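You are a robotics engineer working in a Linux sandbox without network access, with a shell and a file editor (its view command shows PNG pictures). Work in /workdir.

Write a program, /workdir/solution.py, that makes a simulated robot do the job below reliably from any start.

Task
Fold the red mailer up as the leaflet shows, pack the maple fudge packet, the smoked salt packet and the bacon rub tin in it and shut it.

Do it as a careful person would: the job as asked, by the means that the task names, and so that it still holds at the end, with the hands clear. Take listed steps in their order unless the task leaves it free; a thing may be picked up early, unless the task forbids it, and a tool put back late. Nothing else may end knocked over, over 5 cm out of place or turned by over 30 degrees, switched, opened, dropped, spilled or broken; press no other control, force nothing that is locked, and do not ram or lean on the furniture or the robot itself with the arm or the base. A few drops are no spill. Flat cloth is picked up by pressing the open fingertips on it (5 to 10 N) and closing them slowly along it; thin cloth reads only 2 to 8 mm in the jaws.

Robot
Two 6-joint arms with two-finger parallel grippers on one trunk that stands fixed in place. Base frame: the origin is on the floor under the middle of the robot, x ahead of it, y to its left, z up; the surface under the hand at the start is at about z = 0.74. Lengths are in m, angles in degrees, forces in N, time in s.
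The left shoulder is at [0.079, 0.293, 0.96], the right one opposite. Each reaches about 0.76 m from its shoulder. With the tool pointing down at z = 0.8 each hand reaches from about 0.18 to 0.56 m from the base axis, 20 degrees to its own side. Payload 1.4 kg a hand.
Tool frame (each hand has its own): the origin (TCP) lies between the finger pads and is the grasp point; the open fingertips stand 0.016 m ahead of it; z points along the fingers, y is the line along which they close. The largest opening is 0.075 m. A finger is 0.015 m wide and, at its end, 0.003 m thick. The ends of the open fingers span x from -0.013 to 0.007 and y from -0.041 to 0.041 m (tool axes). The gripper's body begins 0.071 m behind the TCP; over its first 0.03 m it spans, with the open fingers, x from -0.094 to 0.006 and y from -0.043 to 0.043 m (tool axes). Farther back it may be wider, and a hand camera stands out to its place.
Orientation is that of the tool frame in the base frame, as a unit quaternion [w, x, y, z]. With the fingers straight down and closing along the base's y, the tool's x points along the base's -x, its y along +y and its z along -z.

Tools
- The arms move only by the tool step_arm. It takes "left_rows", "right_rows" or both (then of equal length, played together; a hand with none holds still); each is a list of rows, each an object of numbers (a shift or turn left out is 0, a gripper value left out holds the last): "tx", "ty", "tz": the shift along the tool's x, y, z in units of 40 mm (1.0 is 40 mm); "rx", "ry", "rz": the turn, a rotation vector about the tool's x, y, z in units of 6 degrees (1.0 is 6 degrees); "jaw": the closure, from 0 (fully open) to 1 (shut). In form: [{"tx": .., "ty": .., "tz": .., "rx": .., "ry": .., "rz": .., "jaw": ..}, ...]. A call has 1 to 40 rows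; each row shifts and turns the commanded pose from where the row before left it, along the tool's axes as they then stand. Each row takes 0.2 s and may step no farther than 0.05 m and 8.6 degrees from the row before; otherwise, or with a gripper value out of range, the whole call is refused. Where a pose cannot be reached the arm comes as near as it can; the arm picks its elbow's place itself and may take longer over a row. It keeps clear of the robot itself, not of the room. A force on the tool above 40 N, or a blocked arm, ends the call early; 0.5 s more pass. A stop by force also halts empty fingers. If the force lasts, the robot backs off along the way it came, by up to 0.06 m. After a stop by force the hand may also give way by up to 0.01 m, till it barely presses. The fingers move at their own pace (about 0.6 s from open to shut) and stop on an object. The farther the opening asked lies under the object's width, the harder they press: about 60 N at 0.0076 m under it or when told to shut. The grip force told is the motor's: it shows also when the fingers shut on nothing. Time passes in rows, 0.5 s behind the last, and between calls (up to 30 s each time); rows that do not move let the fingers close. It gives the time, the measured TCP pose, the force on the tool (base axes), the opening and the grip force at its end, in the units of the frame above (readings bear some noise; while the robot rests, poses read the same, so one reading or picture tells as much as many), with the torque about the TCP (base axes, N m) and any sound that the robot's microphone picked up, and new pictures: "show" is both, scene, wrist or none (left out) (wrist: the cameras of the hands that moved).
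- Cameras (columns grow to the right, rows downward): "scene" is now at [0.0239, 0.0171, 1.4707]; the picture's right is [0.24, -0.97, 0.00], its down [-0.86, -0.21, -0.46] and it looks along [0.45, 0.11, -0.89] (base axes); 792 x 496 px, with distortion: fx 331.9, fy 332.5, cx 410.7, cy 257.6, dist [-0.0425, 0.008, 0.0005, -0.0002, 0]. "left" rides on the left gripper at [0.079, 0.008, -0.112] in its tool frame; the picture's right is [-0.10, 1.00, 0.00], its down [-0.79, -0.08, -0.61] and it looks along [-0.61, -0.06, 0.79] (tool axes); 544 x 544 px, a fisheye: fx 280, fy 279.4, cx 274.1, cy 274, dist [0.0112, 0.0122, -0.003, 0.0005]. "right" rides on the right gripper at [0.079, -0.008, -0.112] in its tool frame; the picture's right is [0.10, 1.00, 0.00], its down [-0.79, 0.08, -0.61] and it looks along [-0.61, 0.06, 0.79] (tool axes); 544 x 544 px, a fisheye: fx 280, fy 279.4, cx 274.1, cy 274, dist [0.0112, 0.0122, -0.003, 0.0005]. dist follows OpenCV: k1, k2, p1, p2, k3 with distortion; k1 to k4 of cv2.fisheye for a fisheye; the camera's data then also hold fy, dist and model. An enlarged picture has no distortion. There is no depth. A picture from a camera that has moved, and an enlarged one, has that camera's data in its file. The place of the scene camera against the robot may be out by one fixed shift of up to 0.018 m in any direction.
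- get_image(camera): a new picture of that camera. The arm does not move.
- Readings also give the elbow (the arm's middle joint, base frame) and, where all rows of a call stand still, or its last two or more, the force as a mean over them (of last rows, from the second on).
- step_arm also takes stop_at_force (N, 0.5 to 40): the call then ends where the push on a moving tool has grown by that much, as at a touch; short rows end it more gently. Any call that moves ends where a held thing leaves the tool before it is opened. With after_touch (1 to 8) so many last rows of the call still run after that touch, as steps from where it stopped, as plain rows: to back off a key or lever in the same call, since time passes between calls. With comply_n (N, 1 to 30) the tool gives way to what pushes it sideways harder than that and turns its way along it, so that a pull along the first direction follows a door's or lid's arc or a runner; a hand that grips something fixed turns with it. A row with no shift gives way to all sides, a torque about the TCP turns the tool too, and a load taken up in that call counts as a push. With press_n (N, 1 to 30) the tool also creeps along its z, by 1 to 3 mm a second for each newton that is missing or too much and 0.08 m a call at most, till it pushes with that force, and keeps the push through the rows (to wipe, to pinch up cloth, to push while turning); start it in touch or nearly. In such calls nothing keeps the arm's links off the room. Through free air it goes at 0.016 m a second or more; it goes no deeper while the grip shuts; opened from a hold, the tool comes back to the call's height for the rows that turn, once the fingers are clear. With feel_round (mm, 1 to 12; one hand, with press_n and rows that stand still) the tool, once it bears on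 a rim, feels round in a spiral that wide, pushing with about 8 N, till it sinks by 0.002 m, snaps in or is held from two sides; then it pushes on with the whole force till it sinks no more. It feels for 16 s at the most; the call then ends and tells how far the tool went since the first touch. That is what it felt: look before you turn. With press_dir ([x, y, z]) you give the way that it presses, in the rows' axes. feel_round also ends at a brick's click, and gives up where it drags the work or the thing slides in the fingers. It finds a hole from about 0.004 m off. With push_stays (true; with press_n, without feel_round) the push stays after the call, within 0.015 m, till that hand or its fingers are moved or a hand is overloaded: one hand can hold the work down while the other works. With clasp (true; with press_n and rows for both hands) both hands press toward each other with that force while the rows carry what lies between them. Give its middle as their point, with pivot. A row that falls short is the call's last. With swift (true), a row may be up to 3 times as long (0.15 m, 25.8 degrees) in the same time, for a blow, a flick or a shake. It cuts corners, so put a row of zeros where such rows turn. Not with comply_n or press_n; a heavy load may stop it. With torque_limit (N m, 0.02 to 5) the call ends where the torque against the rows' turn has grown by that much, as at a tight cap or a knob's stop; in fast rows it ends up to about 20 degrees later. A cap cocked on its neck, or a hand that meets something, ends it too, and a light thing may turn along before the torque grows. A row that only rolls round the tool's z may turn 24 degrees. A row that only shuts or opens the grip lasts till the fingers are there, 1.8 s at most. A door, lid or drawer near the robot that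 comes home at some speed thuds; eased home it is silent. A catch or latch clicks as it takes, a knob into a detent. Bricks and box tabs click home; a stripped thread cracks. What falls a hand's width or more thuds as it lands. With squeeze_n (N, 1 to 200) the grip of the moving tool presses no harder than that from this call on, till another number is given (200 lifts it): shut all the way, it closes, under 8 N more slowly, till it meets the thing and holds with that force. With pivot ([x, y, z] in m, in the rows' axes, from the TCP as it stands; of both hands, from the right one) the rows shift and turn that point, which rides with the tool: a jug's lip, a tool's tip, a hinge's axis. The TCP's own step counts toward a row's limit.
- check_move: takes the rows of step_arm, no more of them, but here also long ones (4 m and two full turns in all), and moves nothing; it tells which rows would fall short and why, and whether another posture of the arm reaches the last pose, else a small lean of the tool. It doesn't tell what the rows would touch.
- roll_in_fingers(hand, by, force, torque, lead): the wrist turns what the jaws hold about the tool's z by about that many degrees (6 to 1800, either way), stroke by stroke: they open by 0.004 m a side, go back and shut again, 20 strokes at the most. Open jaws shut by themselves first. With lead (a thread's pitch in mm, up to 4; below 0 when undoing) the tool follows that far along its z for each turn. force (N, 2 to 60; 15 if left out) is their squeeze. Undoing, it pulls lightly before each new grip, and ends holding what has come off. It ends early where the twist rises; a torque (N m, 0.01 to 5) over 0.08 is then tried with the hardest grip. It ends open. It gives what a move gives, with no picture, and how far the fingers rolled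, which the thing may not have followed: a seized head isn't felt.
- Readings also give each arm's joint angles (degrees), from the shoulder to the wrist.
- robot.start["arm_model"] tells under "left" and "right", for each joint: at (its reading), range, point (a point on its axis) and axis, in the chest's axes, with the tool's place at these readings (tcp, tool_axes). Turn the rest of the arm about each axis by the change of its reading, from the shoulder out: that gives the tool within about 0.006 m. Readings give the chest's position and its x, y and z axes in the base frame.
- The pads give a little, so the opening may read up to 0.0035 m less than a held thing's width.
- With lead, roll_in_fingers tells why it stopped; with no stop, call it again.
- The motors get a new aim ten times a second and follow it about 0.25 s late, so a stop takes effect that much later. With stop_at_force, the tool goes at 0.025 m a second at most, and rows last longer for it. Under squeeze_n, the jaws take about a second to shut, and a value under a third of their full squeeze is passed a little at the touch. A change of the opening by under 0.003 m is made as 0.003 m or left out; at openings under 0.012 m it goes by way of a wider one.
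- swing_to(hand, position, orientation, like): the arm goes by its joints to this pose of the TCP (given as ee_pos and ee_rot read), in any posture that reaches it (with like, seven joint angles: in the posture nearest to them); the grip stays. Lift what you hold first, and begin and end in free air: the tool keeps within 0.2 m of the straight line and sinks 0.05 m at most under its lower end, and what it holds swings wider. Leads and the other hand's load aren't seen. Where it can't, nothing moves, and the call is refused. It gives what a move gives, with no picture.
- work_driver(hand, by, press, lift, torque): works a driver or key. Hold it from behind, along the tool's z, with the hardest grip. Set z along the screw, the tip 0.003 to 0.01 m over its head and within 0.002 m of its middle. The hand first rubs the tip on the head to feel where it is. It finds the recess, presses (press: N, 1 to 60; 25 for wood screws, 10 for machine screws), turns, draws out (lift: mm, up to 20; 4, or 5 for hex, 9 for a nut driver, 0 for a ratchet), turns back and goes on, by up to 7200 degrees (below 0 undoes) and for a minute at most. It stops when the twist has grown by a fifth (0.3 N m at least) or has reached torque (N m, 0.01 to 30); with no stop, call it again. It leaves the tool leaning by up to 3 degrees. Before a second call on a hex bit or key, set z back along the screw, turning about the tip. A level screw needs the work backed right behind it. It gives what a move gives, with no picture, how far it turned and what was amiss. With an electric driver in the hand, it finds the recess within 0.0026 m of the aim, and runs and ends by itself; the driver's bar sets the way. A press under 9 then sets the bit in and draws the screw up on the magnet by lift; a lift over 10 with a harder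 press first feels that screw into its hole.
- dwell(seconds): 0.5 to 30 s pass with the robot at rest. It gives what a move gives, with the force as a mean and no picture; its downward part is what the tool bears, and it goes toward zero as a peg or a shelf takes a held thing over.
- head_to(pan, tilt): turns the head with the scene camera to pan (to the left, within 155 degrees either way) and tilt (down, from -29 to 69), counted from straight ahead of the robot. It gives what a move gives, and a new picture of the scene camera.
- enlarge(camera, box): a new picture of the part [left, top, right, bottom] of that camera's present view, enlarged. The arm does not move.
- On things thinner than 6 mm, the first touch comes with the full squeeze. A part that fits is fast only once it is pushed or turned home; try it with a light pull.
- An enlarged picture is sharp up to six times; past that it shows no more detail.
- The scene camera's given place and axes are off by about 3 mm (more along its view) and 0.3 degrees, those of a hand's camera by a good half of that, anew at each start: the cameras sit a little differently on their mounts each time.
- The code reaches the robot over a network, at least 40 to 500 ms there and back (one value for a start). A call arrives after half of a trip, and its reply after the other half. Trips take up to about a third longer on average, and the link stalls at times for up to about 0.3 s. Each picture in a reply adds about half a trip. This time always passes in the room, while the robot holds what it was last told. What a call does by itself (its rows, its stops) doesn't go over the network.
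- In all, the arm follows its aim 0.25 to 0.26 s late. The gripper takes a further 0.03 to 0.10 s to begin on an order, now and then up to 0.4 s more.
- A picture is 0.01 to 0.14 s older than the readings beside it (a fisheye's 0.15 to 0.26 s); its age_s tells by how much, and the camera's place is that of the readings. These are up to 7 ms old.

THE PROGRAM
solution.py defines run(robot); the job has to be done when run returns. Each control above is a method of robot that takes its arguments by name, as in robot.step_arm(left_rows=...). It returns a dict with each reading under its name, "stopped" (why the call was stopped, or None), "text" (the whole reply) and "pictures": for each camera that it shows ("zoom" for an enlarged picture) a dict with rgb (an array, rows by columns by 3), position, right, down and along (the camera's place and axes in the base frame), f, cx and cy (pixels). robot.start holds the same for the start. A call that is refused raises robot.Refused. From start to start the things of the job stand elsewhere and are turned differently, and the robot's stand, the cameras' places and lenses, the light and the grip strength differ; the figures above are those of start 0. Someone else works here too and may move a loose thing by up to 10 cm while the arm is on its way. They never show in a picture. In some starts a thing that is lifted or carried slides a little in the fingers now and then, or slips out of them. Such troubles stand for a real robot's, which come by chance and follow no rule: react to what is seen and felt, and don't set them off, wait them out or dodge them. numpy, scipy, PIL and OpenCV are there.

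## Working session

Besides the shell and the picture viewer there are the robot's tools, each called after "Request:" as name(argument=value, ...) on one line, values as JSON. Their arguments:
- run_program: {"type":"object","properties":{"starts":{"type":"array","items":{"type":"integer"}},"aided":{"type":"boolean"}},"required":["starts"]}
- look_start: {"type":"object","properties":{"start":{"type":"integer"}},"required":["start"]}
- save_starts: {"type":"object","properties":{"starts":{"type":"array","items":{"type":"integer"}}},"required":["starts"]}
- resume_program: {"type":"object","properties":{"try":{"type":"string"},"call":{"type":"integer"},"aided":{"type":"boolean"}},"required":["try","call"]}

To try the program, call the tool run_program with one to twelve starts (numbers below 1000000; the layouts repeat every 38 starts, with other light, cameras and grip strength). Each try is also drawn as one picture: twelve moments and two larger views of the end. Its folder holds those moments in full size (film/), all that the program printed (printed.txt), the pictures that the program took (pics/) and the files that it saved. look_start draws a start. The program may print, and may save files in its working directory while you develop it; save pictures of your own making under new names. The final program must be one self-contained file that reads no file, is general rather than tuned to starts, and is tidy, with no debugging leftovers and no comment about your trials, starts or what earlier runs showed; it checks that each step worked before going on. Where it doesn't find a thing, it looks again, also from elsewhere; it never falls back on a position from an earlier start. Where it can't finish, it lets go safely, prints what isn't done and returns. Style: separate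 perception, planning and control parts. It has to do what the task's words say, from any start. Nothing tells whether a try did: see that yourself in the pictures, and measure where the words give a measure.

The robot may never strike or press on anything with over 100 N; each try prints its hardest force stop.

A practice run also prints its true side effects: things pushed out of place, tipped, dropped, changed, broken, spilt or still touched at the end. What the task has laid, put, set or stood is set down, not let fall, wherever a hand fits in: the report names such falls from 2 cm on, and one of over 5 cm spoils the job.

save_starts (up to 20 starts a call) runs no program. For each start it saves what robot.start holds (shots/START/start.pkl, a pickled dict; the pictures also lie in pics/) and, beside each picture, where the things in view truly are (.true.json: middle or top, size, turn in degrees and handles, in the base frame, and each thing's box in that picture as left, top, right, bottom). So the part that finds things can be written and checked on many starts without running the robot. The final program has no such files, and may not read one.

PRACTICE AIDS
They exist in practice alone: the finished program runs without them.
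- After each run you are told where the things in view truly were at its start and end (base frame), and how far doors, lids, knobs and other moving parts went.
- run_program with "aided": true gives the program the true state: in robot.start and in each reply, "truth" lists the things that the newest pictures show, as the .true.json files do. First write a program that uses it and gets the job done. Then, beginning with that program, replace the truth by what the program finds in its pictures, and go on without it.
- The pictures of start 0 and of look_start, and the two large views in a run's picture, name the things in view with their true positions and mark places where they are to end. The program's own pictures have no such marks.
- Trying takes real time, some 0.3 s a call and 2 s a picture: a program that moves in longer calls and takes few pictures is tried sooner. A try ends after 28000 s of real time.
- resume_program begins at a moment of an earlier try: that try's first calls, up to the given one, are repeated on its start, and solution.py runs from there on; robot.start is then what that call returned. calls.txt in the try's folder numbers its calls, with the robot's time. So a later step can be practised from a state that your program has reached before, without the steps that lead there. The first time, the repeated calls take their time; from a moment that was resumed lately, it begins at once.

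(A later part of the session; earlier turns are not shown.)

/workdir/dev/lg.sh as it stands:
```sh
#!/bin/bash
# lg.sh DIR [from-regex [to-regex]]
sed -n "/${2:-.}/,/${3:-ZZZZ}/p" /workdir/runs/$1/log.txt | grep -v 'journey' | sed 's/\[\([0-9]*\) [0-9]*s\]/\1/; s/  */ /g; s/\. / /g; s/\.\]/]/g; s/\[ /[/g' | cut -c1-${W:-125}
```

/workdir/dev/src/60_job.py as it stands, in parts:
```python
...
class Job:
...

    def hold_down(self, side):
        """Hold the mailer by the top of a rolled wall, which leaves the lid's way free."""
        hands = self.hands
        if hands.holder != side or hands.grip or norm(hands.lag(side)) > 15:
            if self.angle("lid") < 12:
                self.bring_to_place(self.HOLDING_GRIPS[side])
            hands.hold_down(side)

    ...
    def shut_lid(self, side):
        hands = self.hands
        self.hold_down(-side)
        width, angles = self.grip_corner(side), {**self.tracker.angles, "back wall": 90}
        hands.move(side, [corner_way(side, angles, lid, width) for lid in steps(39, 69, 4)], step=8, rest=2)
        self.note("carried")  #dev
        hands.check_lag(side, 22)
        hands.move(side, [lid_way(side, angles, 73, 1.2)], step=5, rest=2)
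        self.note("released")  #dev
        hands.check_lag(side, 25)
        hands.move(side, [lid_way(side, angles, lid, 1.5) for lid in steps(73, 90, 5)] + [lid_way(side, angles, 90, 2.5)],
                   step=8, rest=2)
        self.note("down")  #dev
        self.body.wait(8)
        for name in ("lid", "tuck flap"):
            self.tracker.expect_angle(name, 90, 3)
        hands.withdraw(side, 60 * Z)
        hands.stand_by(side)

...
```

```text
truly, parts that move: red mailer right front ear turns from 90 (shut) to 0 (open) degrees: -0 at the start, -16.8 to 163.2 on the way, 89.5 at the end; red mailer right wall top turns from 90 (shut) to 0 (open) degrees: 0 at the start, -0.1 to 89.1 on the way, 86.3 at the end; red mailer right inner wall turns from 90 (shut) to 0 (open) degrees: 0 at the start, -0.1 to 109.8 on the way, 93.1 at the end; red mailer right outer wall turns from 90 (shut) to 0 (open) degrees: -0 at the start, -0 to 90.4 on the way, 89.6 at the end; red mailer left front ear turns from 90 (shut) to 0 (open) degrees: -0 at the start, -16.8 to 165.7 on the way, 89.8 at the end; red mailer right back ear turns from 90 (shut) to 0 (open) degrees: 0 at the start, -28.5 to 167.7 on the way, 89.5 at the end; red mailer front wall turns from 90 (shut) to 0 (open) degrees: 0 at the start, 0 to 144 on the way, 89.4 at the end; red mailer left outer wall turns from 90 (shut) to 0 (open) degrees: -0 at the start, -0.3 to 90.4 on the way, 89.6 at the end

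start 497: the program ran to its end; ended at 1012 s after 515 calls; force stops 0; side effects: none; picture: runs/068_start497/film.png
truly, at the start (base frame, m): red mailer middle [0.26, -0.047, 0.741], turned -101.0 degrees; maple fudge packet middle [0.466, 0.19, 0.749], turned 156.0 degrees; red mailer inside top [0.264, -0.047, 0.743], turned -101.0 degrees; smoked salt packet middle [0.365, 0.312, 0.749], turned 177.0 degrees; bacon rub tin middle [0.388, -0.278, 0.749], turned 92.0 degrees; red mailer right back ear middle [0.322, -0.181, 0.741], turned to 0.0 degrees (shut 90.0, open 0.0); red mailer back wall middle [0.346, -0.064, 0.741], turned to -0.0 degrees (shut 90.0, open 0.0); red mailer right outer wall middle [0.235, -0.174, 0.741], turned to -0.0 degrees (shut 90.0, open 0.0); red mailer left inner wall middle [0.298, 0.149, 0.741], turned to 0.0 degrees (shut 90.0, open 0.0); red mailer left wall top middle [0.292, 0.115, 0.741], turned to 0.0 degrees (shut 90.0, open 0.0); red mailer right wall top middle [0.228, -0.208, 0.741], turned to 0.0 degrees (shut 90.0, open 0.0); red mailer left outer wall middle [0.285, 0.081, 0.741], turned to -0.0 degrees (shut 90.0, open 0.0); red mailer right lid wing middle [0.41, -0.189, 0.741], turned to 0.0 degrees (shut 90.0, open 0.0); red mailer lid middle [0.431, -0.08, 0.741], turned to -0.0 degrees (shut 90.0, open 0.0); red mailer right inner wall middle [0.221, -0.242, 0.741], turned to 0.0 degrees (shut 90.0, open 0.0); red mailer left back ear middle [0.368, 0.054, 0.741], turned to 0.0 degrees (shut 90.0, open 0.0)
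truly, at the end (base frame, m): maple fudge packet middle [0.405, 0.052, 0.752], turned 177.0 degrees; copper coil middle [0.229, 0.619, 0.757], turned -90.0 degrees; coil rest middle [0.229, 0.619, 0.747], turned -90.0 degrees; large drip ring middle [0.229, -0.624, 0.746], turned -90.0 degrees; pan support middle [0.409, -0.631, 0.767], turned -90.0 degrees; coil carrier middle [0.414, 0.619, 0.752], turned -78.0 degrees; red mailer right wall top middle [0.407, -0.099, 0.805], turned to 87.8 degrees (shut 90.0, open 0.0); red mailer right front ear middle [0.376, -0.099, 0.772], turned to 89.5 degrees (shut 90.0, open 0.0); red mailer right outer wall middle [0.407, -0.102, 0.773], turned to 89.6 degrees (shut 90.0, open 0.0); red mailer left wall top middle [0.409, 0.091, 0.805], turned to 88.7 degrees (shut 90.0, open 0.0); red mailer right inner wall middle [0.407, -0.095, 0.774], turned to 91.5 degrees (shut 90.0, open 0.0); red mailer right lid wing middle [0.407, -0.087, 0.785], turned to 98.3 degrees (shut 90.0, open 0.0); red mailer left front ear middle [0.378, 0.092, 0.772], turned to 89.5 degrees (shut 90.0, open 0.0); red mailer left outer wall middle [0.409, 0.095, 0.773], turned to 89.6 degrees (shut 90.0, open 0.0); red mailer left inner wall middle [0.409, 0.088, 0.774], turned to 90.6 degrees (shut 90.0, open 0.0); red mailer left lid wing middle [0.409, 0.081, 0.785], turned to 96.1 degrees (shut 90.0, open 0.0)
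truly, parts that move: red mailer right back ear turns from 90 (shut) to 0 (open) degrees: 0 at the start, -28.8 to 158.7 on the way, 89.5 at the end; red mailer back wall turns from 90 (shut) to 0 (open) degrees: -0 at the start, -0.6 to 148.5 on the way, 89.5 at the end; red mailer right outer wall turns from 90 (shut) to 0 (open) degrees: -0 at the start, -0 to 90 on the way, 89.6 at the end; red mailer left inner wall turns from 90 (shut) to 0 (open) degrees: 0 at the start, -0.2 to 109.2 on the way, 90.6 at the end; red mailer left wall top turns from 90 (shut) to 0 (open) degrees: 0 at the start, -0.5 to 91.9 on the way, 88.7 at the end; red mailer right wall top turns from 90 (shut) to 0 (open) degrees: 0 at the start, -0.2 to 94.6 on the way, 87.8 at the end; red mailer left outer wall turns from 90 (shut) to 0 (open) degrees: -0 at the start, -0.1 to 90.4 on the way, 89.6 at the end; red mailer right lid wing turns from 90 (shut) to 0 (open) degrees: 0 at the start, 0 to 168.4 on the way, 98.3 at the end

start 509: the program ran to its end; ended at 984 s after 480 calls; force stops 0; side effects: none; picture: runs/068_start509/film.png
truly, at the start (base frame, m): red mailer middle [0.317, -0.002, 0.741], turned -111.0 degrees; maple fudge packet middle [0.486, 0.214, 0.749], turned -91.0 degrees; red mailer inside top [0.321, -0.004, 0.743], turned -111.0 degrees; smoked salt packet middle [0.411, 0.319, 0.749], turned 114.0 degrees; bacon rub tin middle [0.314, -0.3, 0.749], turned -145.0 degrees; red mailer left inner wall middle [0.388, 0.184, 0.741], turned to 0.0 degrees (shut 90.0, open 0.0); red mailer left wall top middle [0.376, 0.152, 0.741], turned to 0.0 degrees (shut 90.0, open 0.0); red mailer left outer wall middle [0.363, 0.119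, 0.741], turned to -0.0 degrees (shut 90.0, open 0.0); red mailer left front ear middle [0.279, 0.141, 0.741], turned to -0.0 degrees (shut 90.0, open 0.0); red mailer left back ear middle [0.441, 0.079, 0.741], turned to 0.0 degrees (shut 90.0, open 0.0); red mailer right outer wall middle [0.271, -0.124, 0.741], turned to -0.0 degrees (shut 90.0, open 0.0); red mailer right front ear middle [0.193, -0.083, 0.741], turned to -0.0 degrees (shut 90.0, open 0.0); red mailer right wall top middle [0.258, -0.156, 0.741], turned to 0.0 degrees (shut 90.0, open 0.0); red mailer front wall middle [0.235, 0.029, 0.741], turned to 0.0 degrees (shut 90.0, open 0.0); red mailer right inner wall middle [0.246, -0.188, 0.741], turned to 0.0 degrees (shut 90.0, open 0.0); red mailer right back ear middle [0.355, -0.145, 0.741], turned to 0.0 degrees (shut 90.0, open 0.0)
truly, at the end (base frame, m): copper coil middle [0.279, 0.569, 0.757], turned -90.0 degrees; coil rest middle [0.279, 0.569, 0.747], turned -90.0 degrees; coil carrier middle [0.464, 0.569, 0.752], turned -78.0 degrees; large drip ring middle [0.279, -0.674, 0.746], turned -90.0 degrees; red mailer right wall top middle [0.393, -0.111, 0.805], turned to 87.4 degrees (shut 90.0, open 0.0); red mailer left wall top middle [0.395, 0.079, 0.805], turned to 89.5 degrees (shut 90.0, open 0.0); red mailer right front ear middle [0.361, -0.111, 0.772], turned to 89.5 degrees (shut 90.0, open 0.0); red mailer right outer wall middle [0.393, -0.114, 0.773], turned to 89.6 degrees (shut 90.0, open 0.0); red mailer left front ear middle [0.363, 0.08, 0.772], turned to 89.5 degrees (shut 90.0, open 0.0); red mailer right inner wall middle [0.393, -0.107, 0.774], turned to 91.9 degrees (shut 90.0, open 0.0); red mailer left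 outer wall middle [0.395, 0.083, 0.773], turned to 89.6 degrees (shut 90.0, open 0.0); red mailer right lid wing middle [0.394, -0.099, 0.779], turned to 98.3 degrees (shut 90.0, open 0.0); red mailer left inner wall middle [0.395, 0.076, 0.774], turned to 89.8 degrees (shut 90.0, open 0.0); red mailer left lid wing middle [0.396, 0.068, 0.779], turned to 97.2 degrees (shut 90.0, open 0.0); pan support middle [0.459, -0.681, 0.767], turned -90.0 degrees; red mailer lid middle [0.395, -0.016, 0.802], turned to 91.5 degrees (shut 90.0, open 0.0)
truly, parts that move: red mailer left inner wall turns from 90 (shut) to 0 (open) degrees: 0 at the start, -0.1 to 109.5 on the way, 89.8 at the end; red mailer left wall top turns from 90 (shut) to 0 (open) degrees: 0 at the start, -0.5 to 92.9 on the way, 89.5 at the end; red mailer left outer wall turns from 90 (shut) to 0 (open) degrees: -0 at the start, -0.1 to 90.2 on the way, 89.6 at the end; red mailer left front ear turns from 90 (shut) to 0 (open) degrees: -0 at the start, -14.1 to 166.2 on the way, 89.5 at the end; red mailer left back ear turns from 90 (shut) to 0 (open) degrees: 0 at the start, -28.8 to 158.9 on the way, 89.5 at the end; red mailer right outer wall turns from 90 (shut) to 0 (open) degrees: -0 at the start, -0 to 90.4 on the way, 89.6 at the end; red mailer right front ear turns from 90 (shut) to 0 (open) degrees: -0 at the start, -14.1 to 158.9 on the way, 89.5 at the end; red mailer right wall top turns from 90 (shut) to 0 (open) degrees: 0 at the start, -0.1 to 91.6 on the way, 87.4 at the end

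start 510: the program ran to its end; ended at 1027 s after 462 calls; force stops 0; side effects: none; picture: runs/068_start510/film.png
truly, at the start (base frame, m): red mailer middle [0.334, -0.032, 0.741], turned -116.0 degrees; maple fudge packet middle [0.53, 0.225, 0.749], turned 24.0 degrees; red mailer inside top [0.337, -0.033, 0.743], turned -116.0 degrees; smoked salt packet middle [0.351, 0.261, 0.749], turned -154.0 degrees; bacon rub tin middle [0.522, -0.379, 0.749], turned 151.0 degrees; red mailer left front ear middle [0.308, 0.114, 0.741], turned to -0.0 degrees (shut 90.0, open 0.0); red mailer right back ear middle [0.359, -0.177, 0.741], turned to 0.0 degrees (shut 90.0, open 0.0); red mailer right outer wall middle [0.277, -0.149, 0.741], turned to -0.0 degrees (shut 90.0, open 0.0); red mailer left outer wall middle [0.39, 0.085, 0.741], turned to -0.0 degrees (shut 90.0, open 0.0); red mailer right wall top middle [0.262, -0.18, 0.741], turned to 0.0 degrees (shut 90.0, open 0.0); red mailer left wall top middle [0.406, 0.117, 0.741], turned to 0.0 degrees (shut 90.0, open 0.0); red mailer right lid wing middle [0.443, -0.207, 0.741], turned to 0.0 degrees (shut 90.0, open 0.0); red mailer back wall middle [0.413, -0.07, 0.741], turned to -0.0 degrees (shut 90.0, open 0.0); red mailer left inner wall middle [0.421, 0.148, 0.741], turned to 0.0 degrees (shut 90.0, open 0.0); red mailer right inner wall middle [0.247, -0.211, 0.741], turned to 0.0 degrees (shut 90.0, open 0.0); red mailer front wall middle [0.255, 0.007, 0.741], turned to 0.0 degrees (shut 90.0, open 0.0)
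truly, at the end (base frame, m): copper coil middle [0.329, 0.569, 0.757], turned -90.0 degrees; coil rest middle [0.329, 0.569, 0.747], turned -90.0 degrees; large drip ring middle [0.329, -0.674, 0.746], turned -90.0 degrees; coil carrier middle [0.514, 0.569, 0.752], turned -78.0 degrees; red mailer right wall top middle [0.419, -0.104, 0.805], turned to 88.0 degrees (shut 90.0, open 0.0); red mailer right front ear middle [0.387, -0.105, 0.772], turned to 89.5 degrees (shut 90.0, open 0.0); red mailer left wall top middle [0.414, 0.087, 0.805], turned to 89.7 degrees (shut 90.0, open 0.0); red mailer right outer wall middle [0.419, -0.107, 0.773], turned to 89.6 degrees (shut 90.0, open 0.0); red mailer left front ear middle [0.382, 0.086, 0.772], turned to 89.5 degrees (shut 90.0, open 0.0); red mailer right inner wall middle [0.419, -0.1, 0.774], turned to 91.3 degrees (shut 90.0, open 0.0); red mailer left outer wall middle [0.414, 0.09, 0.773], turned to 89.6 degrees (shut 90.0, open 0.0); red mailer right lid wing middle [0.42, -0.092, 0.779], turned to 98.4 degrees (shut 90.0, open 0.0); red mailer left inner wall middle [0.414, 0.083, 0.774], turned to 89.7 degrees (shut 90.0, open 0.0); red mailer left lid wing middle [0.416, 0.076, 0.779], turned to 96.4 degrees (shut 90.0, open 0.0); pan support middle [0.509, -0.681, 0.767], turned -90.0 degrees; red mailer front wall middle [0.36, -0.01, 0.773], turned to 89.4 degrees (shut 90.0, open 0.0)
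truly, parts that move: red mailer left front ear turns from 90 (shut) to 0 (open) degrees: -0 at the start, -16.7 to 163.4 on the way, 89.5 at the end; red mailer right back ear turns from 90 (shut) to 0 (open) degrees: 0 at the start, -30.3 to 164.9 on the way, 89.5 at the end; red mailer right outer wall turns from 90 (shut) to 0 (open) degrees: -0 at the start, -0 to 90 on the way, 89.6 at the end; red mailer left outer wall turns from 90 (shut) to 0 (open) degrees: -0 at the start, -0.1 to 90.4 on the way, 89.6 at the end; red mailer right wall top turns from 90 (shut) to 0 (open) degrees: 0 at the start, -0.2 to 90.8 on the way, 88 at the end; red mailer left wall top turns from 90 (shut) to 0 (open) degrees: 0 at the start, -0.5 to 98.1 on the way, 89.7 at the end; red mailer right lid wing turns from 90 (shut) to 0 (open) degrees: 0 at the start, 0 to 170.4 on the way, 98.4 at the end; red mailer back wall turns from 90 (shut) to 0 (open) degrees: -0 at the start, -0.3 to 148.8 on the way, 90.9 at the end

start 512: the program ran to its end; ended at 1122 s after 489 calls; force stops 0; side effects: none; picture: runs/068_start512/film.png
truly, at the start (base frame, m): red mailer middle [0.379, -0.074, 0.741], turned -49.0 degrees; maple fudge packet middle [0.342, 0.262, 0.749], turned -160.0 degrees; red mailer inside top [0.382, -0.072, 0.743], turned -49.0 degrees; smoked salt packet middle [0.441, 0.361, 0.749], turned -150.0 degrees; bacon rub tin middle [0.433, -0.345, 0.749], turned 49.0 degrees; red mailer front wall middle [0.313, -0.132, 0.741], turned to 0.0 degrees (shut 90.0, open 0.0); red mailer left front ear middle [0.235, -0.04, 0.741], turned to -0.0 degrees (shut 90.0, open 0.0); red mailer left outer wall middle [0.294, 0.024,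 0.741], turned to -0.0 degrees (shut 90.0, open 0.0); red mailer right front ear middle [0.392, -0.222, 0.741], turned to -0.0 degrees (shut 90.0, open 0.0); red mailer left inner wall middle [0.249, 0.077, 0.741], turned to 0.0 degrees (shut 90.0, open 0.0); red mailer left back ear middle [0.366, 0.073, 0.741], turned to 0.0 degrees (shut 90.0, open 0.0); red mailer left wall top middle [0.271, 0.051, 0.741], turned to 0.0 degrees (shut 90.0, open 0.0); red mailer back wall middle [0.446, -0.017, 0.741], turned to -0.0 degrees (shut 90.0, open 0.0); red mailer right outer wall middle [0.464, -0.173, 0.741], turned to -0.0 degrees (shut 90.0, open 0.0); red mailer left lid wing middle [0.439, 0.123, 0.741], turned to 0.0 degrees (shut 90.0, open 0.0); red mailer right wall top middle [0.487, -0.199, 0.741], turned to 0.0 degrees (shut 90.0, open 0.0)
truly, at the end (base frame, m): copper coil middle [0.329, 0.569, 0.757], turned -90.0 degrees; coil rest middle [0.329, 0.569, 0.747], turned -90.0 degrees; large drip ring middle [0.329, -0.674, 0.746], turned -90.0 degrees; coil carrier middle [0.514, 0.569, 0.752], turned -78.0 degrees; red mailer left wall top middle [0.387, 0.098, 0.805], turned to 90.2 degrees (shut 90.0, open 0.0); red mailer right wall top middle [0.383, -0.093, 0.805], turned to 88.8 degrees (shut 90.0, open 0.0); red mailer left front ear middle [0.355, 0.098, 0.772], turned to 89.8 degrees (shut 90.0, open 0.0); red mailer left outer wall middle [0.387, 0.101, 0.773], turned to 89.6 degrees (shut 90.0, open 0.0); red mailer right outer wall middle [0.383, -0.096, 0.773], turned to 89.6 degrees (shut 90.0, open 0.0); red mailer left inner wall middle [0.387, 0.094, 0.773], turned to 89.1 degrees (shut 90.0, open 0.0); red mailer right inner wall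 middle [0.383, -0.089, 0.774], turned to 90.6 degrees (shut 90.0, open 0.0); red mailer right lid wing middle [0.384, -0.082, 0.779], turned to 95.9 degrees (shut 90.0, open 0.0); red mailer left lid wing middle [0.388, 0.086, 0.779], turned to 99.1 degrees (shut 90.0, open 0.0); pan support middle [0.509, -0.681, 0.767], turned -90.0 degrees; red mailer lid middle [0.385, 0.003, 0.802], turned to 91.5 degrees (shut 90.0, open 0.0); red mailer front wall middle [0.328, 0.004, 0.773], turned to 89.4 degrees (shut 90.0, open 0.0)
truly, parts that move: red mailer front wall turns from 90 (shut) to 0 (open) degrees: 0 at the start, 0 to 143.2 on the way, 89.4 at the end; red mailer left front ear turns from 90 (shut) to 0 (open) degrees: -0 at the start, -14.2 to 163.1 on the way, 89.8 at the end; red mailer left outer wall turns from 90 (shut) to 0 (open) degrees: -0 at the start, -0 to 90.4 on the way, 89.6 at the end; red mailer right front ear turns from 90 (shut) to 0 (open) degrees: -0 at the start, -14.2 to 160.3 on the way, 89.5 at the end; red mailer left inner wall turns from 90 (shut) to 0 (open) degrees: 0 at the start, 0 to 109.4 on the way, 89.1 at the end; red mailer left back ear turns from 90 (shut) to 0 (open) degrees: 0 at the start, -38.6 to 157.7 on the way, 90 at the end; red mailer left wall top turns from 90 (shut) to 0 (open) degrees: 0 at the start, -0.5 to 93.1 on the way, 90.2 at the end; red mailer back wall turns from 90 (shut) to 0 (open) degrees: -0 at the start, -0.8 to 151 on the way, 90.9 at the end

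start 516: the program ran to its end; ended at 1098 s after 505 calls; force stops 1, the hardest at 40 N; side effects: none; picture: runs/068_start516/film.png
truly, at the start (base frame, m): red mailer middle [0.437, 0.035, 0.741], turned -103.0 degrees; maple fudge packet middle [0.291, 0.266, 0.749], turned 17.0 degrees; red mailer inside top [0.441, 0.034, 0.743], turned -103.0 degrees; smoked salt packet middle [0.39, 0.316, 0.749], turned -140.0 degrees; bacon rub tin middle [0.286, -0.276, 0.749], turned 146.0 degrees; red mailer right front ear middle [0.325, -0.062, 0.741], turned to -0.0 degrees (shut 90.0, open 0.0); red mailer right outer wall middle [0.407, -0.092, 0.741], turned to -0.0 degrees (shut 90.0, open 0.0); red mailer right wall top middle [0.399, -0.125, 0.741], turned to 0.0 degrees (shut 90.0, open 0.0); red mailer right inner wall middle [0.391, -0.159, 0.741], turned to 0.0 degrees (shut 90.0, open 0.0); red mailer front wall middle [0.352, 0.055, 0.741], turned to 0.0 degrees (shut 90.0, open 0.0); red mailer right back ear middle [0.493, -0.102, 0.741], turned to 0.0 degrees (shut 90.0, open 0.0); red mailer left front ear middle [0.381, 0.172, 0.741], turned to -0.0 degrees (shut 90.0, open 0.0); red mailer back wall middle [0.523, 0.014, 0.741], turned to -0.0 degrees (shut 90.0, open 0.0); red mailer left wall top middle [0.475, 0.195, 0.741], turned to 0.0 degrees (shut 90.0, open 0.0); red mailer left inner wall middle [0.483, 0.229, 0.741], turned to 0.0 degrees (shut 90.0, open 0.0); red mailer left outer wall middle [0.467, 0.161, 0.741], turned to -0.0 degrees (shut 90.0, open 0.0)
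truly, at the end (base frame, m): copper coil middle [0.329, 0.619, 0.757], turned -90.0 degrees; large drip ring middle [0.329, -0.624, 0.746], turned -90.0 degrees; coil rest middle [0.329, 0.619, 0.747], turned -90.0 degrees; red mailer left wall top middle [0.403, 0.094, 0.805], turned to 89.3 degrees (shut 90.0, open 0.0); red mailer left front ear middle [0.371, 0.095, 0.772], turned to 89.7 degrees (shut 90.0, open 0.0); red mailer left outer wall middle [0.403, 0.098, 0.773], turned to 89.6 degrees (shut 90.0, open 0.0); red mailer right wall top middle [0.399, -0.096, 0.805], turned to 88.0 degrees (shut 90.0, open 0.0); pan support middle [0.509, -0.631, 0.767], turned -90.0 degrees; red mailer left inner wall middle [0.402, 0.091, 0.774], turned to 90.0 degrees (shut 90.0, open 0.0); red mailer left lid wing middle [0.404, 0.084, 0.779], turned to 94.4 degrees (shut 90.0, open 0.0); red mailer right front ear middle [0.367, -0.095, 0.772], turned to 89.5 degrees (shut 90.0, open 0.0); coil carrier middle [0.514, 0.619, 0.752], turned -78.0 degrees; red mailer right outer wall middle [0.399, -0.099, 0.773], turned to 89.6 degrees (shut 90.0, open 0.0); red mailer right inner wall middle [0.399, -0.092, 0.774], turned to 91.4 degrees (shut 90.0, open 0.0); red mailer right lid wing middle [0.4, -0.086, 0.779], turned to 94.1 degrees (shut 90.0, open 0.0); chrome bezel middle [0.369, -0.774, 0.744], turned -90.0 degrees
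truly, parts that move: red mailer right front ear turns from 90 (shut) to 0 (open) degrees: -0 at the start, -15.9 to 166.3 on the way, 89.5 at the end; red mailer right outer wall turns from 90 (shut) to 0 (open) degrees: -0 at the start, -0 to 90.4 on the way, 89.6 at the end; red mailer right wall top turns from 90 (shut) to 0 (open) degrees: 0 at the start, -0.1 to 97.1 on the way, 88 at the end; red mailer right inner wall turns from 90 (shut) to 0 (open) degrees: 0 at the start, -0.1 to 109.6 on the way, 91.4 at the end; red mailer front wall turns from 90 (shut) to 0 (open) degrees: 0 at the start, 0 to 143.6 on the way, 89.4 at the end; red mailer right back ear turns from 90 (shut) to 0 (open) degrees: 0 at the start, -31.7 to 158.8 on the way, 89.5 at the end; red mailer left front ear turns from 90 (shut) to 0 (open) degrees: -0 at the start, -15.9 to 160.7 on the way, 89.7 at the end; red mailer back wall turns from 90 (shut) to 0 (open) degrees: -0 at the start, -0.2 to 149.2 on the way, 90.9 at the end

start 520: the program ran to its end; ended at 1063 s after 517 calls; force stops 0; side effects: none; picture: runs/068_start520/film.png
truly, at the start (base frame, m): red mailer middle [0.317, -0.031, 0.741], turned -106.0 degrees; maple fudge packet middle [0.515, 0.182, 0.749], turned 62.0 degrees; red mailer inside top [0.321, -0.032, 0.743], turned -106.0 degrees; smoked salt packet middle [0.341, 0.303, 0.749], turned 11.0 degrees; bacon rub tin middle [0.546, -0.243, 0.749], turned 82.0 degrees; copper coil middle [0.279, 0.569, 0.757], turned -90.0 degrees; coil rest middle [0.279, 0.569, 0.747], turned -90.0 degrees; red mailer front wall middle [0.233, -0.006, 0.741], turned to 0.0 degrees (shut 90.0, open 0.0); red mailer right front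 ear middle [0.2, -0.122, 0.741], turned to -0.0 degrees (shut 90.0, open 0.0); red mailer right outer wall middle [0.28, -0.156, 0.741], turned to -0.0 degrees (shut 90.0, open 0.0); red mailer right wall top middle [0.27, -0.189, 0.741], turned to 0.0 degrees (shut 90.0, open 0.0); red mailer back wall middle [0.401, -0.056, 0.741], turned to -0.0 degrees (shut 90.0, open 0.0); red mailer right back ear middle [0.366, -0.171, 0.741], turned to 0.0 degrees (shut 90.0, open 0.0); red mailer left front ear middle [0.268, 0.108, 0.741], turned to -0.0 degrees (shut 90.0, open 0.0); red mailer right inner wall middle [0.26, -0.222, 0.741], turned to 0.0 degrees (shut 90.0, open 0.0); red mailer left outer wall middle [0.354, 0.093, 0.741], turned to -0.0 degrees (shut 90.0, open 0.0)
truly, at the end (base frame, m): copper coil middle [0.279, 0.569, 0.757], turned -90.0 degrees; coil rest middle [0.279, 0.569, 0.747], turned -90.0 degrees; coil carrier middle [0.464, 0.569, 0.752], turned -78.0 degrees; large drip ring middle [0.279, -0.674, 0.746], turned -90.0 degrees; red mailer right wall top middle [0.398, -0.109, 0.805], turned to 87.9 degrees (shut 90.0, open 0.0); red mailer left wall top middle [0.42, 0.08, 0.805], turned to 88.7 degrees (shut 90.0, open 0.0); red mailer left front ear middle [0.388, 0.083, 0.772], turned to 89.5 degrees (shut 90.0, open 0.0); red mailer right outer wall middle [0.398, -0.113, 0.773], turned to 89.6 degrees (shut 90.0, open 0.0); red mailer right inner wall middle [0.399, -0.106, 0.774], turned to 91.5 degrees (shut 90.0, open 0.0); red mailer left outer wall middle [0.42, 0.083, 0.773], turned to 89.6 degrees (shut 90.0, open 0.0); pan support middle [0.459, -0.681, 0.767], turned -90.0 degrees; red mailer right lid wing middle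 [0.401, -0.099, 0.779], turned to 96.1 degrees (shut 90.0, open 0.0); red mailer left inner wall middle [0.419, 0.076, 0.774], turned to 90.6 degrees (shut 90.0, open 0.0); red mailer left lid wing middle [0.42, 0.069, 0.779], turned to 97.5 degrees (shut 90.0, open 0.0); red mailer front wall middle [0.353, -0.008, 0.773], turned to 89.4 degrees (shut 90.0, open 0.0); cooling fan middle [0.509, 0.714, 0.748], turned -84.0 degrees
truly, parts that move: red mailer front wall turns from 90 (shut) to 0 (open) degrees: 0 at the start, 0 to 143.9 on the way, 89.4 at the end; red mailer right front ear turns from 90 (shut) to 0 (open) degrees: -0 at the start, -16.7 to 159.8 on the way, 89.5 at the end; red mailer right outer wall turns from 90 (shut) to 0 (open) degrees: -0 at the start, -0 to 90.4 on the way, 89.6 at the end; red mailer right wall top turns from 90 (shut) to 0 (open) degrees: 0 at the start, -0.1 to 97.1 on the way, 87.9 at the end; red mailer back wall turns from 90 (shut) to 0 (open) degrees: -0 at the start, -0.8 to 148.8 on the way, 90.9 at the end; red mailer right back ear turns from 90 (shut) to 0 (open) degrees: 0 at the start, -30.3 to 159.6 on the way, 89.5 at the end; red mailer left front ear turns from 90 (shut) to 0 (open) degrees: -0 at the start, -16.7 to 162.7 on the way, 89.5 at the end; red mailer right inner wall turns from 90 (shut) to 0 (open) degrees: 0 at the start, 0 to 109.3 on the way, 91.5 at the end

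start 524: the program ran to its end; ended at 1479 s after 670 calls; force stops 1, the hardest at 40 N; side effects: none; picture: runs/068_start524/film.png
truly, at the start (base frame, m): red mailer middle [0.34, 0.01, 0.741], turned -165.0 degrees; maple fudge packet middle [0.41, 0.182, 0.749], turned 19.0 degrees; red mailer inside top [0.341, 0.006, 0.743], turned -165.0 degrees; smoked salt packet middle [0.31, 0.228, 0.749], turned 86.0 degrees; bacon rub tin middle [0.281, -0.386, 0.749], turned -48.0 degrees; red mailer front wall middle [0.318, 0.095, 0.741], turned to 0.0 degrees (shut 90.0, open 0.0); red mailer left front ear middle [0.434, 0.125, 0.741], turned to -0.0 degrees (shut 90.0, open 0.0); red mailer right front ear middle [0.202, 0.063, 0.741], turned to -0.0 degrees (shut 90.0, open 0.0); red mailer right back ear middle [0.247, -0.105, 0.741], turned to 0.0 degrees (shut 90.0, open 0.0); red mailer right lid wing middle [0.279, -0.187, 0.741], turned to 0.0 degrees (shut 90.0, open 0.0); red mailer back wall middle [0.363, -0.075, 0.741], turned to -0.0 degrees (shut 90.0, open 0.0); red mailer lid middle [0.386, -0.158, 0.741], turned to -0.0 degrees (shut 90.0, open 0.0); red mailer left outer wall middle [0.466, 0.044, 0.741], turned to -0.0 degrees (shut 90.0, open 0.0); red mailer right outer wall middle [0.215, -0.024, 0.741], turned to -0.0 degrees (shut 90.0, open 0.0); red mailer tuck flap middle [0.407, -0.238, 0.741], turned to -0.0 degrees (shut 90.0, open 0.0); red mailer right wall top middle [0.181, -0.033, 0.741], turned to -0.0 degrees (shut 90.0, open 0.0)
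truly, at the end (base frame, m): copper coil middle [0.279, 0.519, 0.757], turned -90.0 degrees; coil rest middle [0.279, 0.519, 0.747], turned -90.0 degrees; coil carrier middle [0.464, 0.519, 0.752], turned -78.0 degrees; red mailer right wall top middle [0.405, -0.104, 0.805], turned to 86.3 degrees (shut 90.0, open 0.0); red mailer left wall top middle [0.405, 0.087, 0.804], turned to 92.3 degrees (shut 90.0, open 0.0); red mailer right outer wall middle [0.405, -0.107, 0.773], turned to 89.6 degrees (shut 90.0, open 0.0); red mailer left outer wall middle [0.405, 0.09, 0.773], turned to 89.6 degrees (shut 90.0, open 0.0); red mailer right inner wall middle [0.405, -0.1, 0.774], turned to 93.0 degrees (shut 90.0, open 0.0); red mailer right lid wing middle [0.407, -0.093, 0.779], turned to 97.3 degrees (shut 90.0, open 0.0); red mailer left inner wall middle [0.405, 0.083, 0.773], turned to 87.0 degrees (shut 90.0, open 0.0); red mailer left lid wing middle [0.406, 0.075, 0.779], turned to 98.0 degrees (shut 90.0, open 0.0); large drip ring middle [0.279, -0.724, 0.746], turned -90.0 degrees; cooling fan middle [0.509, 0.664, 0.748], turned -84.0 degrees; pan support middle [0.459, -0.731, 0.767], turned -90.0 degrees; ferrite bar middle [0.254, 0.764, 0.745], turned -1.0 degrees; red mailer lid middle [0.406, -0.009, 0.802], turned to 91.5 degrees (shut 90.0, open 0.0)
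truly, parts that move: red mailer front wall turns from 90 (shut) to 0 (open) degrees: 0 at the start, 0 to 143.8 on the way, 89.4 at the end; red mailer left front ear turns from 90 (shut) to 0 (open) degrees: -0 at the start, -16.3 to 162.9 on the way, 89.6 at the end; red mailer right front ear turns from 90 (shut) to 0 (open) degrees: -0 at the start, -16.3 to 160.2 on the way, 89.6 at the end; red mailer right back ear turns from 90 (shut) to 0 (open) degrees: 0 at the start, -28.5 to 162.6 on the way, 89.5 at the end; red mailer right lid wing turns from 90 (shut) to 0 (open) degrees: 0 at the start, 0 to 165.6 on the way, 97.3 at the end; red mailer back wall turns from 90 (shut) to 0 (open) degrees: -0 at the start, -1.3 to 148.4 on the way, 90.9 at the end; red mailer lid turns from 90 (shut) to 0 (open) degrees: -0 at the start, -17.3 to 91.5 on the way, 91.5 at the end; red mailer left outer wall turns from 90 (shut) to 0 (open) degrees: -0 at the start, -0 to 90.4 on the way, 89.6 at the end

start 507: the program ran to its end; ended at 1152 s after 573 calls; force stops 0; side effects: none; picture: runs/068_start507/film.png
truly, at the start (base frame, m): red mailer middle [0.443, 0.012, 0.741], turned -8.0 degrees; maple fudge packet middle [0.216, 0.249, 0.749], turned -173.0 degrees; red mailer inside top [0.444, 0.016, 0.743], turned -8.0 degrees; smoked salt packet middle [0.234, 0.37, 0.749], turned -137.0 degrees; bacon rub tin middle [0.471, -0.278, 0.749], turned 58.0 degrees; red mailer left front ear middle [0.312, -0.057, 0.741], turned to -0.0 degrees (shut 90.0, open 0.0); red mailer left lid wing middle [0.359, 0.201, 0.741], turned to 0.0 degrees (shut 90.0, open 0.0); red mailer front wall middle [0.431, -0.074, 0.741], turned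 to 0.0 degrees (shut 90.0, open 0.0); red mailer left outer wall middle [0.315, 0.031, 0.741], turned to -0.0 degrees (shut 90.0, open 0.0); red mailer left wall top middle [0.28, 0.036, 0.741], turned to 0.0 degrees (shut 90.0, open 0.0); red mailer left back ear middle [0.337, 0.115, 0.741], turned to 0.0 degrees (shut 90.0, open 0.0); red mailer left inner wall middle [0.246, 0.04, 0.741], turned to 0.0 degrees (shut 90.0, open 0.0); red mailer lid middle [0.468, 0.185, 0.741], turned to -0.0 degrees (shut 90.0, open 0.0); red mailer tuck flap middle [0.48, 0.267, 0.741], turned to -0.0 degrees (shut 90.0, open 0.0); red mailer back wall middle [0.456, 0.1, 0.741], turned to -0.0 degrees (shut 90.0, open 0.0); red mailer right front ear middle [0.55, -0.09, 0.741], turned to -0.0 degrees (shut 90.0, open 0.0)
truly, at the end (base frame, m): copper coil middle [0.279, 0.619, 0.757], turned -90.0 degrees; coil rest middle [0.279, 0.619, 0.747], turned -90.0 degrees; large drip ring middle [0.279, -0.624, 0.746], turned -90.0 degrees; pan support middle [0.459, -0.631, 0.767], turned -90.0 degrees; red mailer left wall top middle [0.395, 0.1, 0.805], turned to 89.6 degrees (shut 90.0, open 0.0); coil carrier middle [0.464, 0.619, 0.752], turned -78.0 degrees; red mailer right wall top middle [0.398, -0.09, 0.805], turned to 87.7 degrees (shut 90.0, open 0.0); red mailer left outer wall middle [0.395, 0.103, 0.773], turned to 89.6 degrees (shut 90.0, open 0.0); red mailer right outer wall middle [0.398, -0.094, 0.773], turned to 89.6 degrees (shut 90.0, open 0.0); red mailer left inner wall middle [0.395, 0.096, 0.774], turned to 89.8 degrees (shut 90.0, open 0.0); red mailer left lid wing middle [0.396, 0.089, 0.779], turned to 98.4 degrees (shut 90.0, open 0.0); red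 mailer right inner wall middle [0.398, -0.086, 0.774], turned to 91.6 degrees (shut 90.0, open 0.0); red mailer right lid wing middle [0.399, -0.08, 0.779], turned to 94.9 degrees (shut 90.0, open 0.0); chrome bezel middle [0.319, -0.774, 0.744], turned -90.0 degrees; red mailer lid middle [0.397, 0.005, 0.802], turned to 91.5 degrees (shut 90.0, open 0.0); large flame cap middle [0.404, -0.771, 0.747], turned -90.0 degrees
truly, parts that move: red mailer left front ear turns from 90 (shut) to 0 (open) degrees: -0 at the start, -17.7 to 165.3 on the way, 89.5 at the end; red mailer left lid wing turns from 90 (shut) to 0 (open) degrees: 0 at the start, 0 to 169.1 on the way, 98.4 at the end; red mailer front wall turns from 90 (shut) to 0 (open) degrees: 0 at the start, 0 to 144.4 on the way, 89.4 at the end; red mailer left outer wall turns from 90 (shut) to 0 (open) degrees: -0 at the start, -0.2 to 90.4 on the way, 89.6 at the end; red mailer left wall top turns from 90 (shut) to 0 (open) degrees: 0 at the start, -0.5 to 97.5 on the way, 89.6 at the end; red mailer left back ear turns from 90 (shut) to 0 (open) degrees: 0 at the start, -31.1 to 159.1 on the way, 89.5 at the end; red mailer left inner wall turns from 90 (shut) to 0 (open) degrees: 0 at the start, -0.1 to 104.8 on the way, 89.8 at the end; red mailer lid turns from 90 (shut) to 0 (open) degrees: -0 at the start, -17.5 to 91.5 on the way, 91.5 at the end

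start 515: the program ran to its end; ended at 997 s after 485 calls; force stops 0; side effects: none; picture: runs/068_start515/film.png
truly, at the start (base frame, m): red mailer middle [0.301, 0.177, 0.741], turned -122.0 degrees; maple fudge packet middle [0.222, 0.35, 0.749], turned -48.0 degrees; red mailer inside top [0.304, 0.175, 0.743], turned -122.0 degrees; smoked salt packet middle [0.313, 0.433, 0.749], turned 101.0 degrees; bacon rub tin middle [0.334, -0.225, 0.749], turned 19.0 degrees; red mailer right back ear middle [0.31, 0.029, 0.741], turned to 0.0 degrees (shut 90.0, open 0.0); red mailer right wall top middle [0.212, 0.038, 0.741], turned to 0.0 degrees (shut 90.0, open 0.0); red mailer right outer wall middle [0.231, 0.067, 0.741], turned to -0.0 degrees (shut 90.0, open 0.0); red mailer right inner wall middle [0.194, 0.009, 0.741], turned to 0.0 degrees (shut 90.0, open 0.0); red mailer right lid wing middle [0.389, -0.01, 0.741], turned to 0.0 degrees (shut 90.0, open 0.0); red mailer right front ear middle [0.163, 0.122, 0.741], turned to -0.0 degrees (shut 90.0, open 0.0); red mailer back wall middle [0.375, 0.13, 0.741], turned to -0.0 degrees (shut 90.0, open 0.0); red mailer left front ear middle [0.292, 0.325, 0.741], turned to -0.0 degrees (shut 90.0, open 0.0); red mailer lid middle [0.448, 0.083, 0.741], turned to -0.0 degrees (shut 90.0, open 0.0); red mailer left outer wall middle [0.37, 0.287, 0.741], turned to -0.0 degrees (shut 90.0, open 0.0); red mailer left wall top middle [0.389, 0.316, 0.741], turned to 0.0 degrees (shut 90.0, open 0.0)
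truly, at the end (base frame, m): large drip ring middle [0.279, -0.574, 0.746], turned -90.0 degrees; pan support middle [0.459, -0.581, 0.767], turned -90.0 degrees; copper coil middle [0.279, 0.669, 0.757], turned -90.0 degrees; coil rest middle [0.279, 0.669, 0.747], turned -90.0 degrees; red mailer right wall top middle [0.389, -0.096, 0.805], turned to 87.9 degrees (shut 90.0, open 0.0); red mailer left wall top middle [0.395, 0.094, 0.805], turned to 89.4 degrees (shut 90.0, open 0.0); red mailer left front ear middle [0.364, 0.095, 0.772], turned to 89.8 degrees (shut 90.0, open 0.0); red mailer right outer wall middle [0.389, -0.1, 0.773], turned to 89.6 degrees (shut 90.0, open 0.0); red mailer left outer wall middle [0.395, 0.097, 0.773], turned to 89.6 degrees (shut 90.0, open 0.0); red mailer right inner wall middle [0.389, -0.093, 0.774], turned to 91.5 degrees (shut 90.0, open 0.0); red mailer left inner wall middle [0.395, 0.09, 0.774], turned to 89.9 degrees (shut 90.0, open 0.0); red mailer right lid wing middle [0.39, -0.085, 0.779], turned to 98.3 degrees (shut 90.0, open 0.0); red mailer left lid wing middle [0.396, 0.082, 0.779], turned to 98.5 degrees (shut 90.0, open 0.0); chrome bezel middle [0.319, -0.724, 0.744], turned -90.0 degrees; coil carrier middle [0.464, 0.669, 0.752], turned -78.0 degrees; large flame cap middle [0.404, -0.721, 0.747], turned -90.0 degrees
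truly, parts that move: red mailer right back ear turns from 90 (shut) to 0 (open) degrees: 0 at the start, -32.4 to 161 on the way, 89.5 at the end; red mailer right wall top turns from 90 (shut) to 0 (open) degrees: 0 at the start, -0.1 to 96.7 on the way, 87.9 at the end; red mailer right outer wall turns from 90 (shut) to 0 (open) degrees: -0 at the start, -0 to 90.4 on the way, 89.6 at the end; red mailer right inner wall turns from 90 (shut) to 0 (open) degrees: 0 at the start, 0 to 109.1 on the way, 91.5 at the end; red mailer right lid wing turns from 90 (shut) to 0 (open) degrees: 0 at the start, 0 to 168.1 on the way, 98.3 at the end; red mailer right front ear turns from 90 (shut) to 0 (open) degrees: -0 at the start, -13.5 to 161.7 on the way, 89.5 at the end; red mailer back wall turns from 90 (shut) to 0 (open) degrees: -0 at the start, -0.7 to 149.4 on the way, 90.9 at the end; red mailer left front ear turns from 90 (shut) to 0 (open) degrees: -0 at the start, -13.5 to 166.3 on the way, 89.8 at the end
```

```bash
cd /workdir/dev; for d in ../runs/068*; do echo "## $d $(grep -c . $d/log.txt) $(grep '===' $d/log.txt | awk '{printf "%s ",$4}') $(tail -1 $d/log.txt | cut -c1-60)"; grep -h "While\|FAILURE\|Trace\|Error\|CHEAT\|limit" $d/log.txt | cut -c1-140 | uniq -c; done
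```

```text
## ../runs/068_start497 163 5 135 193 231 270 317 363 423 468 491 513  [515 1012s]   end real 2764 cpu 71: 
      1 While trying to pack the bacon rub tin: the bacon rub tin is not in the fingers
      1 While trying to shut the lid: the card does not give way as it should
## ../runs/068_start507 181 5 145 216 254 293 342 388 465 510 542 571  [573 1151s]   end real 3020 cpu 74: 
## ../runs/068_start509 154 5 85 158 196 235 282 328 379 426 449 478  [480 984s]   end real 2830 cpu 64: 
## ../runs/068_start510 146 5 80 138 176 215 264 308 359 404 427 460  [462 1026s]   end real 2791 cpu 64: 
## ../runs/068_start512 157 5 66 171 209 248 295 341 392 437 460 487  [489 1120s]   end real 3114 cpu 67: 
## ../runs/068_start515 153 5 92 167 205 244 291 335 386 431 454 483  [485 996s]   end real 2899 cpu 66: 
## ../runs/068_start516 161 5 71 140 178 217 295 343 394 453 476 503  [505 1097s]   end real 3025 cpu 65: 
      1    STOPPED 80 fold_back_wall>start_back_wall>shift_mailer>pinch>move>move stopped in row 5 (right hand): the force on the tool passed its li
      1 While trying to raise the back wall: stopped in row 5 (right hand): the force on the tool passed its limit at 40 N (the readings are from af
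      1 While trying to fold the right side: the left hand fell short
## ../runs/068_start520 162 5 121 179 217 256 303 353 404 463 486 515  [517 1062s]   end real 2907 cpu 66: 
## ../runs/068_start524 223 5 271 342 380 419 472 518 569 614 637 668  [670 1478s]   end real 3667 cpu 87: 
      1    STOPPED 660 shut>shut_lid>move>move stopped in row 8 (right hand): the force on the tool passed its limit  [0.2, -0.1, 1.9] [-1.1, -0.5, 
      1 While trying to shut the lid: stopped in row 8 (right hand): the force on the tool passed its limit at 40 N (the readings are from after the
## ../runs/068_start529 153 5 87 158 196 235 286 330 381 426 449 478  [480 937s]   end real 2802 cpu 64: 
## ../runs/068_start530 137 5 57 115 153 192 239 285 336 381 404 431  [433 868s]   end real 2488 cpu 55: 
## ../runs/068_start531 150 5 75 142 180 219 266 310 371 418 441 474  [476 1029s]   end real 2859 cpu 72: 
```

```bash
cd /workdir/dev; for s in 497 524 507 509 510 512 515 516 520 529 530 531; do echo "## $s"; W=150 ./lg.sh 068_start$s '=== flaps' | tail -n +3 | grep -v '=== shut\|end real' | tr '\n' ';' | sed 's/; */; /g; s/hold_down/hd/; s/released/rel/g; s/carried/car/g'; echo; done
```

```text
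## 497
497 tucked: bw=91 l=47 tf=105 rerr[3 -8 -5]; STOPPED 498 shut>shut_lid>grip_corner>move>move stopped in row 4 (right hand): the held thing left the tool; the comma [-0.2, 1.3, 2.3] [-2.4, 1.1, 1; 502 corner 31.5: l=52 tf=110 rerr[5 -16 -2]; 503 seen True 90 54 107; 506 car: l=88 tf=92 rwt=88 rerr[7 -15 -14]; While trying to shut the lid: the card does not give way as it should; 512 side view 91 85 108 ; 
## 524
643 tucked: bw=91 l=45 tf=111 rerr[5 -3 -4]; STOPPED 644 shut>shut_lid>grip_corner>move>move stopped in row 5 (right hand): the held thing left the tool; the comma [0.0, 0.7, 3.3] [-0.6, 0.8, 1.; 648 corner 31.8: l=51 liw=87 rerr[6 -14 -1]; 649 seen True 87 56 106; 652 corner 29.4: tf=116 rerr[7 -13 -1]; 653 seen True 88 56 110; 656 car: l=81 lwt=93 rerr[9 -12 -7]; 659 rel: l=78 tf=99 rwt=86 rerr[5 -4 -10]; STOPPED 660 shut>shut_lid>move>move stopped in row 8 (right hand): the force on the tool passed its limit [0.2, -0.1, 1.9] [-1.1, -0.5, 3.0]; While trying to shut the lid: stopped in row 8 (right hand): the force on the tool passed its limit at 40 N (the readings are from after the stop); th; 667 side view 92 85 90 l=92 tf=88; 
## 507
548 tucked: bw=91 l=49 tf=102 rerr[2 -10 -7]; STOPPED 549 shut>shut_lid>grip_corner>move>move stopped in row 6 (right hand): the held thing left the tool; the comma [-1.4, 1.7, 2.6] [0.0, 0.6, 2.; 553 corner 32.7: l=54 tf=116 rwt=88 rerr[3 -15 -4]; 554 seen True 91 55 123; 557 car: l=84 rerr[6 -11 -10]; 560 rel: tf=97 rerr[9 -5 -11]; 563 down: l=91 tf=88; 570 side view 92 90 87 ; 
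## 509
455 tucked: bw=91 l=42 tf=110; 458 corner 33.4: l=46 tf=116 rerr[3 -10 1]; 459 seen True 90 48 116; STOPPED 460 shut>shut_lid>move>move stopped in row 11 (right hand): the held thing left the tool; the comm [-0.8, 1.9, 3.8] [-2.3, -0.6, 2.1]; 464 car: l=88 tf=98 rwt=88 rerr[7 -12 -14]; 467 rel: tf=93 rerr[7 -12 -15]; 470 down: l=92 tf=88 rerr[7 -10 -6]; 477 side view 92 92 88 ; 
## 510
 MISS right 13 [494 -9 221] [30 57 20 86 68 -50] shut>shut_lid>grip_corner>move>move; 433 tucked: bw=91 l=38 tf=115; STOPPED 434 shut>shut_lid>grip_corner>move>move stopped in row 4 (right hand): the held thing left the tool; the comma [-0.6, 0.3, 1.9] [0.5, 0.2, 1.; 438 corner 31.9: l=55 tf=110 rerr[5 -17 -5]; 439 seen True 88 60 105; 442 corner 29.6: tf=115 rerr[7 -17 -6]; 443 seen True 88 60 111; 446 car: l=82 at[417 -9 -89 0] rerr[8 -13 -7]; 449 rel: tf=97 rwt=88 rerr[5 -6 -12]; 452 down: l=92 tf=88; 459 side view 91 90 87 ; 
## 512
466 tucked: l=44 tf=110; 469 corner 35.3: l=48 tf=115 rerr[2 -11 -1]; 470 seen True 90 49 114; 473 car: l=83 rerr[6 -9 -10]; 476 rel: tf=96 rerr[8 -7 -12]; 479 down: l=91 tf=88; 486 side view 91 90 87 ; 
## 515
460 tucked: bw=91 l=41 tf=113; 463 corner 34.5: l=46 tf=116 rerr[3 -8 1]; 464 seen True 90 47 116; STOPPED 465 shut>shut_lid>move>move stopped in row 6 (right hand): the held thing left the tool; the comma [0.5, 1.6, 3.1] [-0.9, -1.4, 2.3]; 469 car: l=80 rerr[8 -9 -9]; 472 rel: tf=99 rerr[8 -4 -10]; 475 down: l=91 tf=88; 482 side view 91 92 88 ; 
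## 516
482 tucked: l=52 tf=91 rerr[1 -12 -5]; 485 corner 33.5: tf=121 rerr[1 -11 -3]; 486 seen True 88 55 117; 489 car: l=84 tf=116 rerr[5 -9 -14]; 492 rel: tf=97 rwt=88 rerr[8 -9 -11]; 495 down: l=92 tf=88 rerr[9 -10 -6]; 502 side view 91 92 88 bw=91; 
## 520
492 tucked: bw=90 l=49 tf=98 rerr[3 -10 -5]; 495 corner 34.3: tf=116 at[404 -12 -93 0] rerr[4 -11 -1]; 496 seen True 88 52 119; STOPPED 497 shut>shut_lid>move>move stopped in row 5 (right hand): the held thing left the tool; the comma [-0.2, 0.3, 2.8] [-0.3, 0.3, 1.5]; 501 car: l=84 tf=105 at[410 -12 -95 0] lerr[-35 -20 -48] rerr[6 -7 -13]; 504 rel: tf=97 lerr[-35 -20 -48] rerr[3 -6 -12]; 507 down: l=91 tf=88 lerr[-35 -21 -48]; 514 side view 91 90 88 ; 
## 529
455 tucked: bw=91 l=41 tf=115 rerr[6 2 -3]; 458 corner 33.5: l=50 at[396 -9 -92 0] rerr[6 -9 -2]; 459 seen True 88 55 112; STOPPED 460 shut>shut_lid>move>move stopped in row 10 (right hand): the held thing left the tool; the comm [-1.1, 1.8, 3.3] [-1.2, -0.5, 1.3]; 464 car: l=83 tf=96 rwt=87 at[405 -9 -93 0] lerr[-33 -24 -46] rerr[9 -3 -6]; 467 rel: lerr[-33 -25 -46] rerr[6 -12 -13]; 470 down: l=92 tf=88 lerr[-33 -25 -46] rerr[10 -15 -7]; 477 side view 92 91 87 ; 
## 530
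410 tucked: bw=91 l=49 tf=102 rerr[5 -8 -5]; 413 corner 31.8: tf=130 rerr[4 -8 -2]; 414 seen True 88 52 126; 417 car: l=80 rerr[10 -8 -10]; 420 rel: tf=98 rerr[8 -7 -12]; 423 down: l=91 tf=88 rerr[9 -8 -6]; 430 side view 90 90 88 ; 
## 531
447 tucked: l=40 tf=115; STOPPED 448 shut>shut_lid>grip_corner>move>move stopped in row 5 (right hand): the held thing left the tool; the comma [-0.3, 0.6, 2.6] [-1.3, -0.6, ; 452 corner 33.5: l=52 tf=106 rerr[5 -15 -1]; 453 seen True 90 54 103; 456 corner 28.7: tf=116 rerr[7 -16 -2]; 457 seen True 90 54 113; 460 car: l=85 rerr[8 -13 -10]; 463 rel: l=82 tf=97 rwt=86 rerr[6 -8 -11]; 466 down: l=92 tf=88; 473 side view 91 86 89 ; 
```

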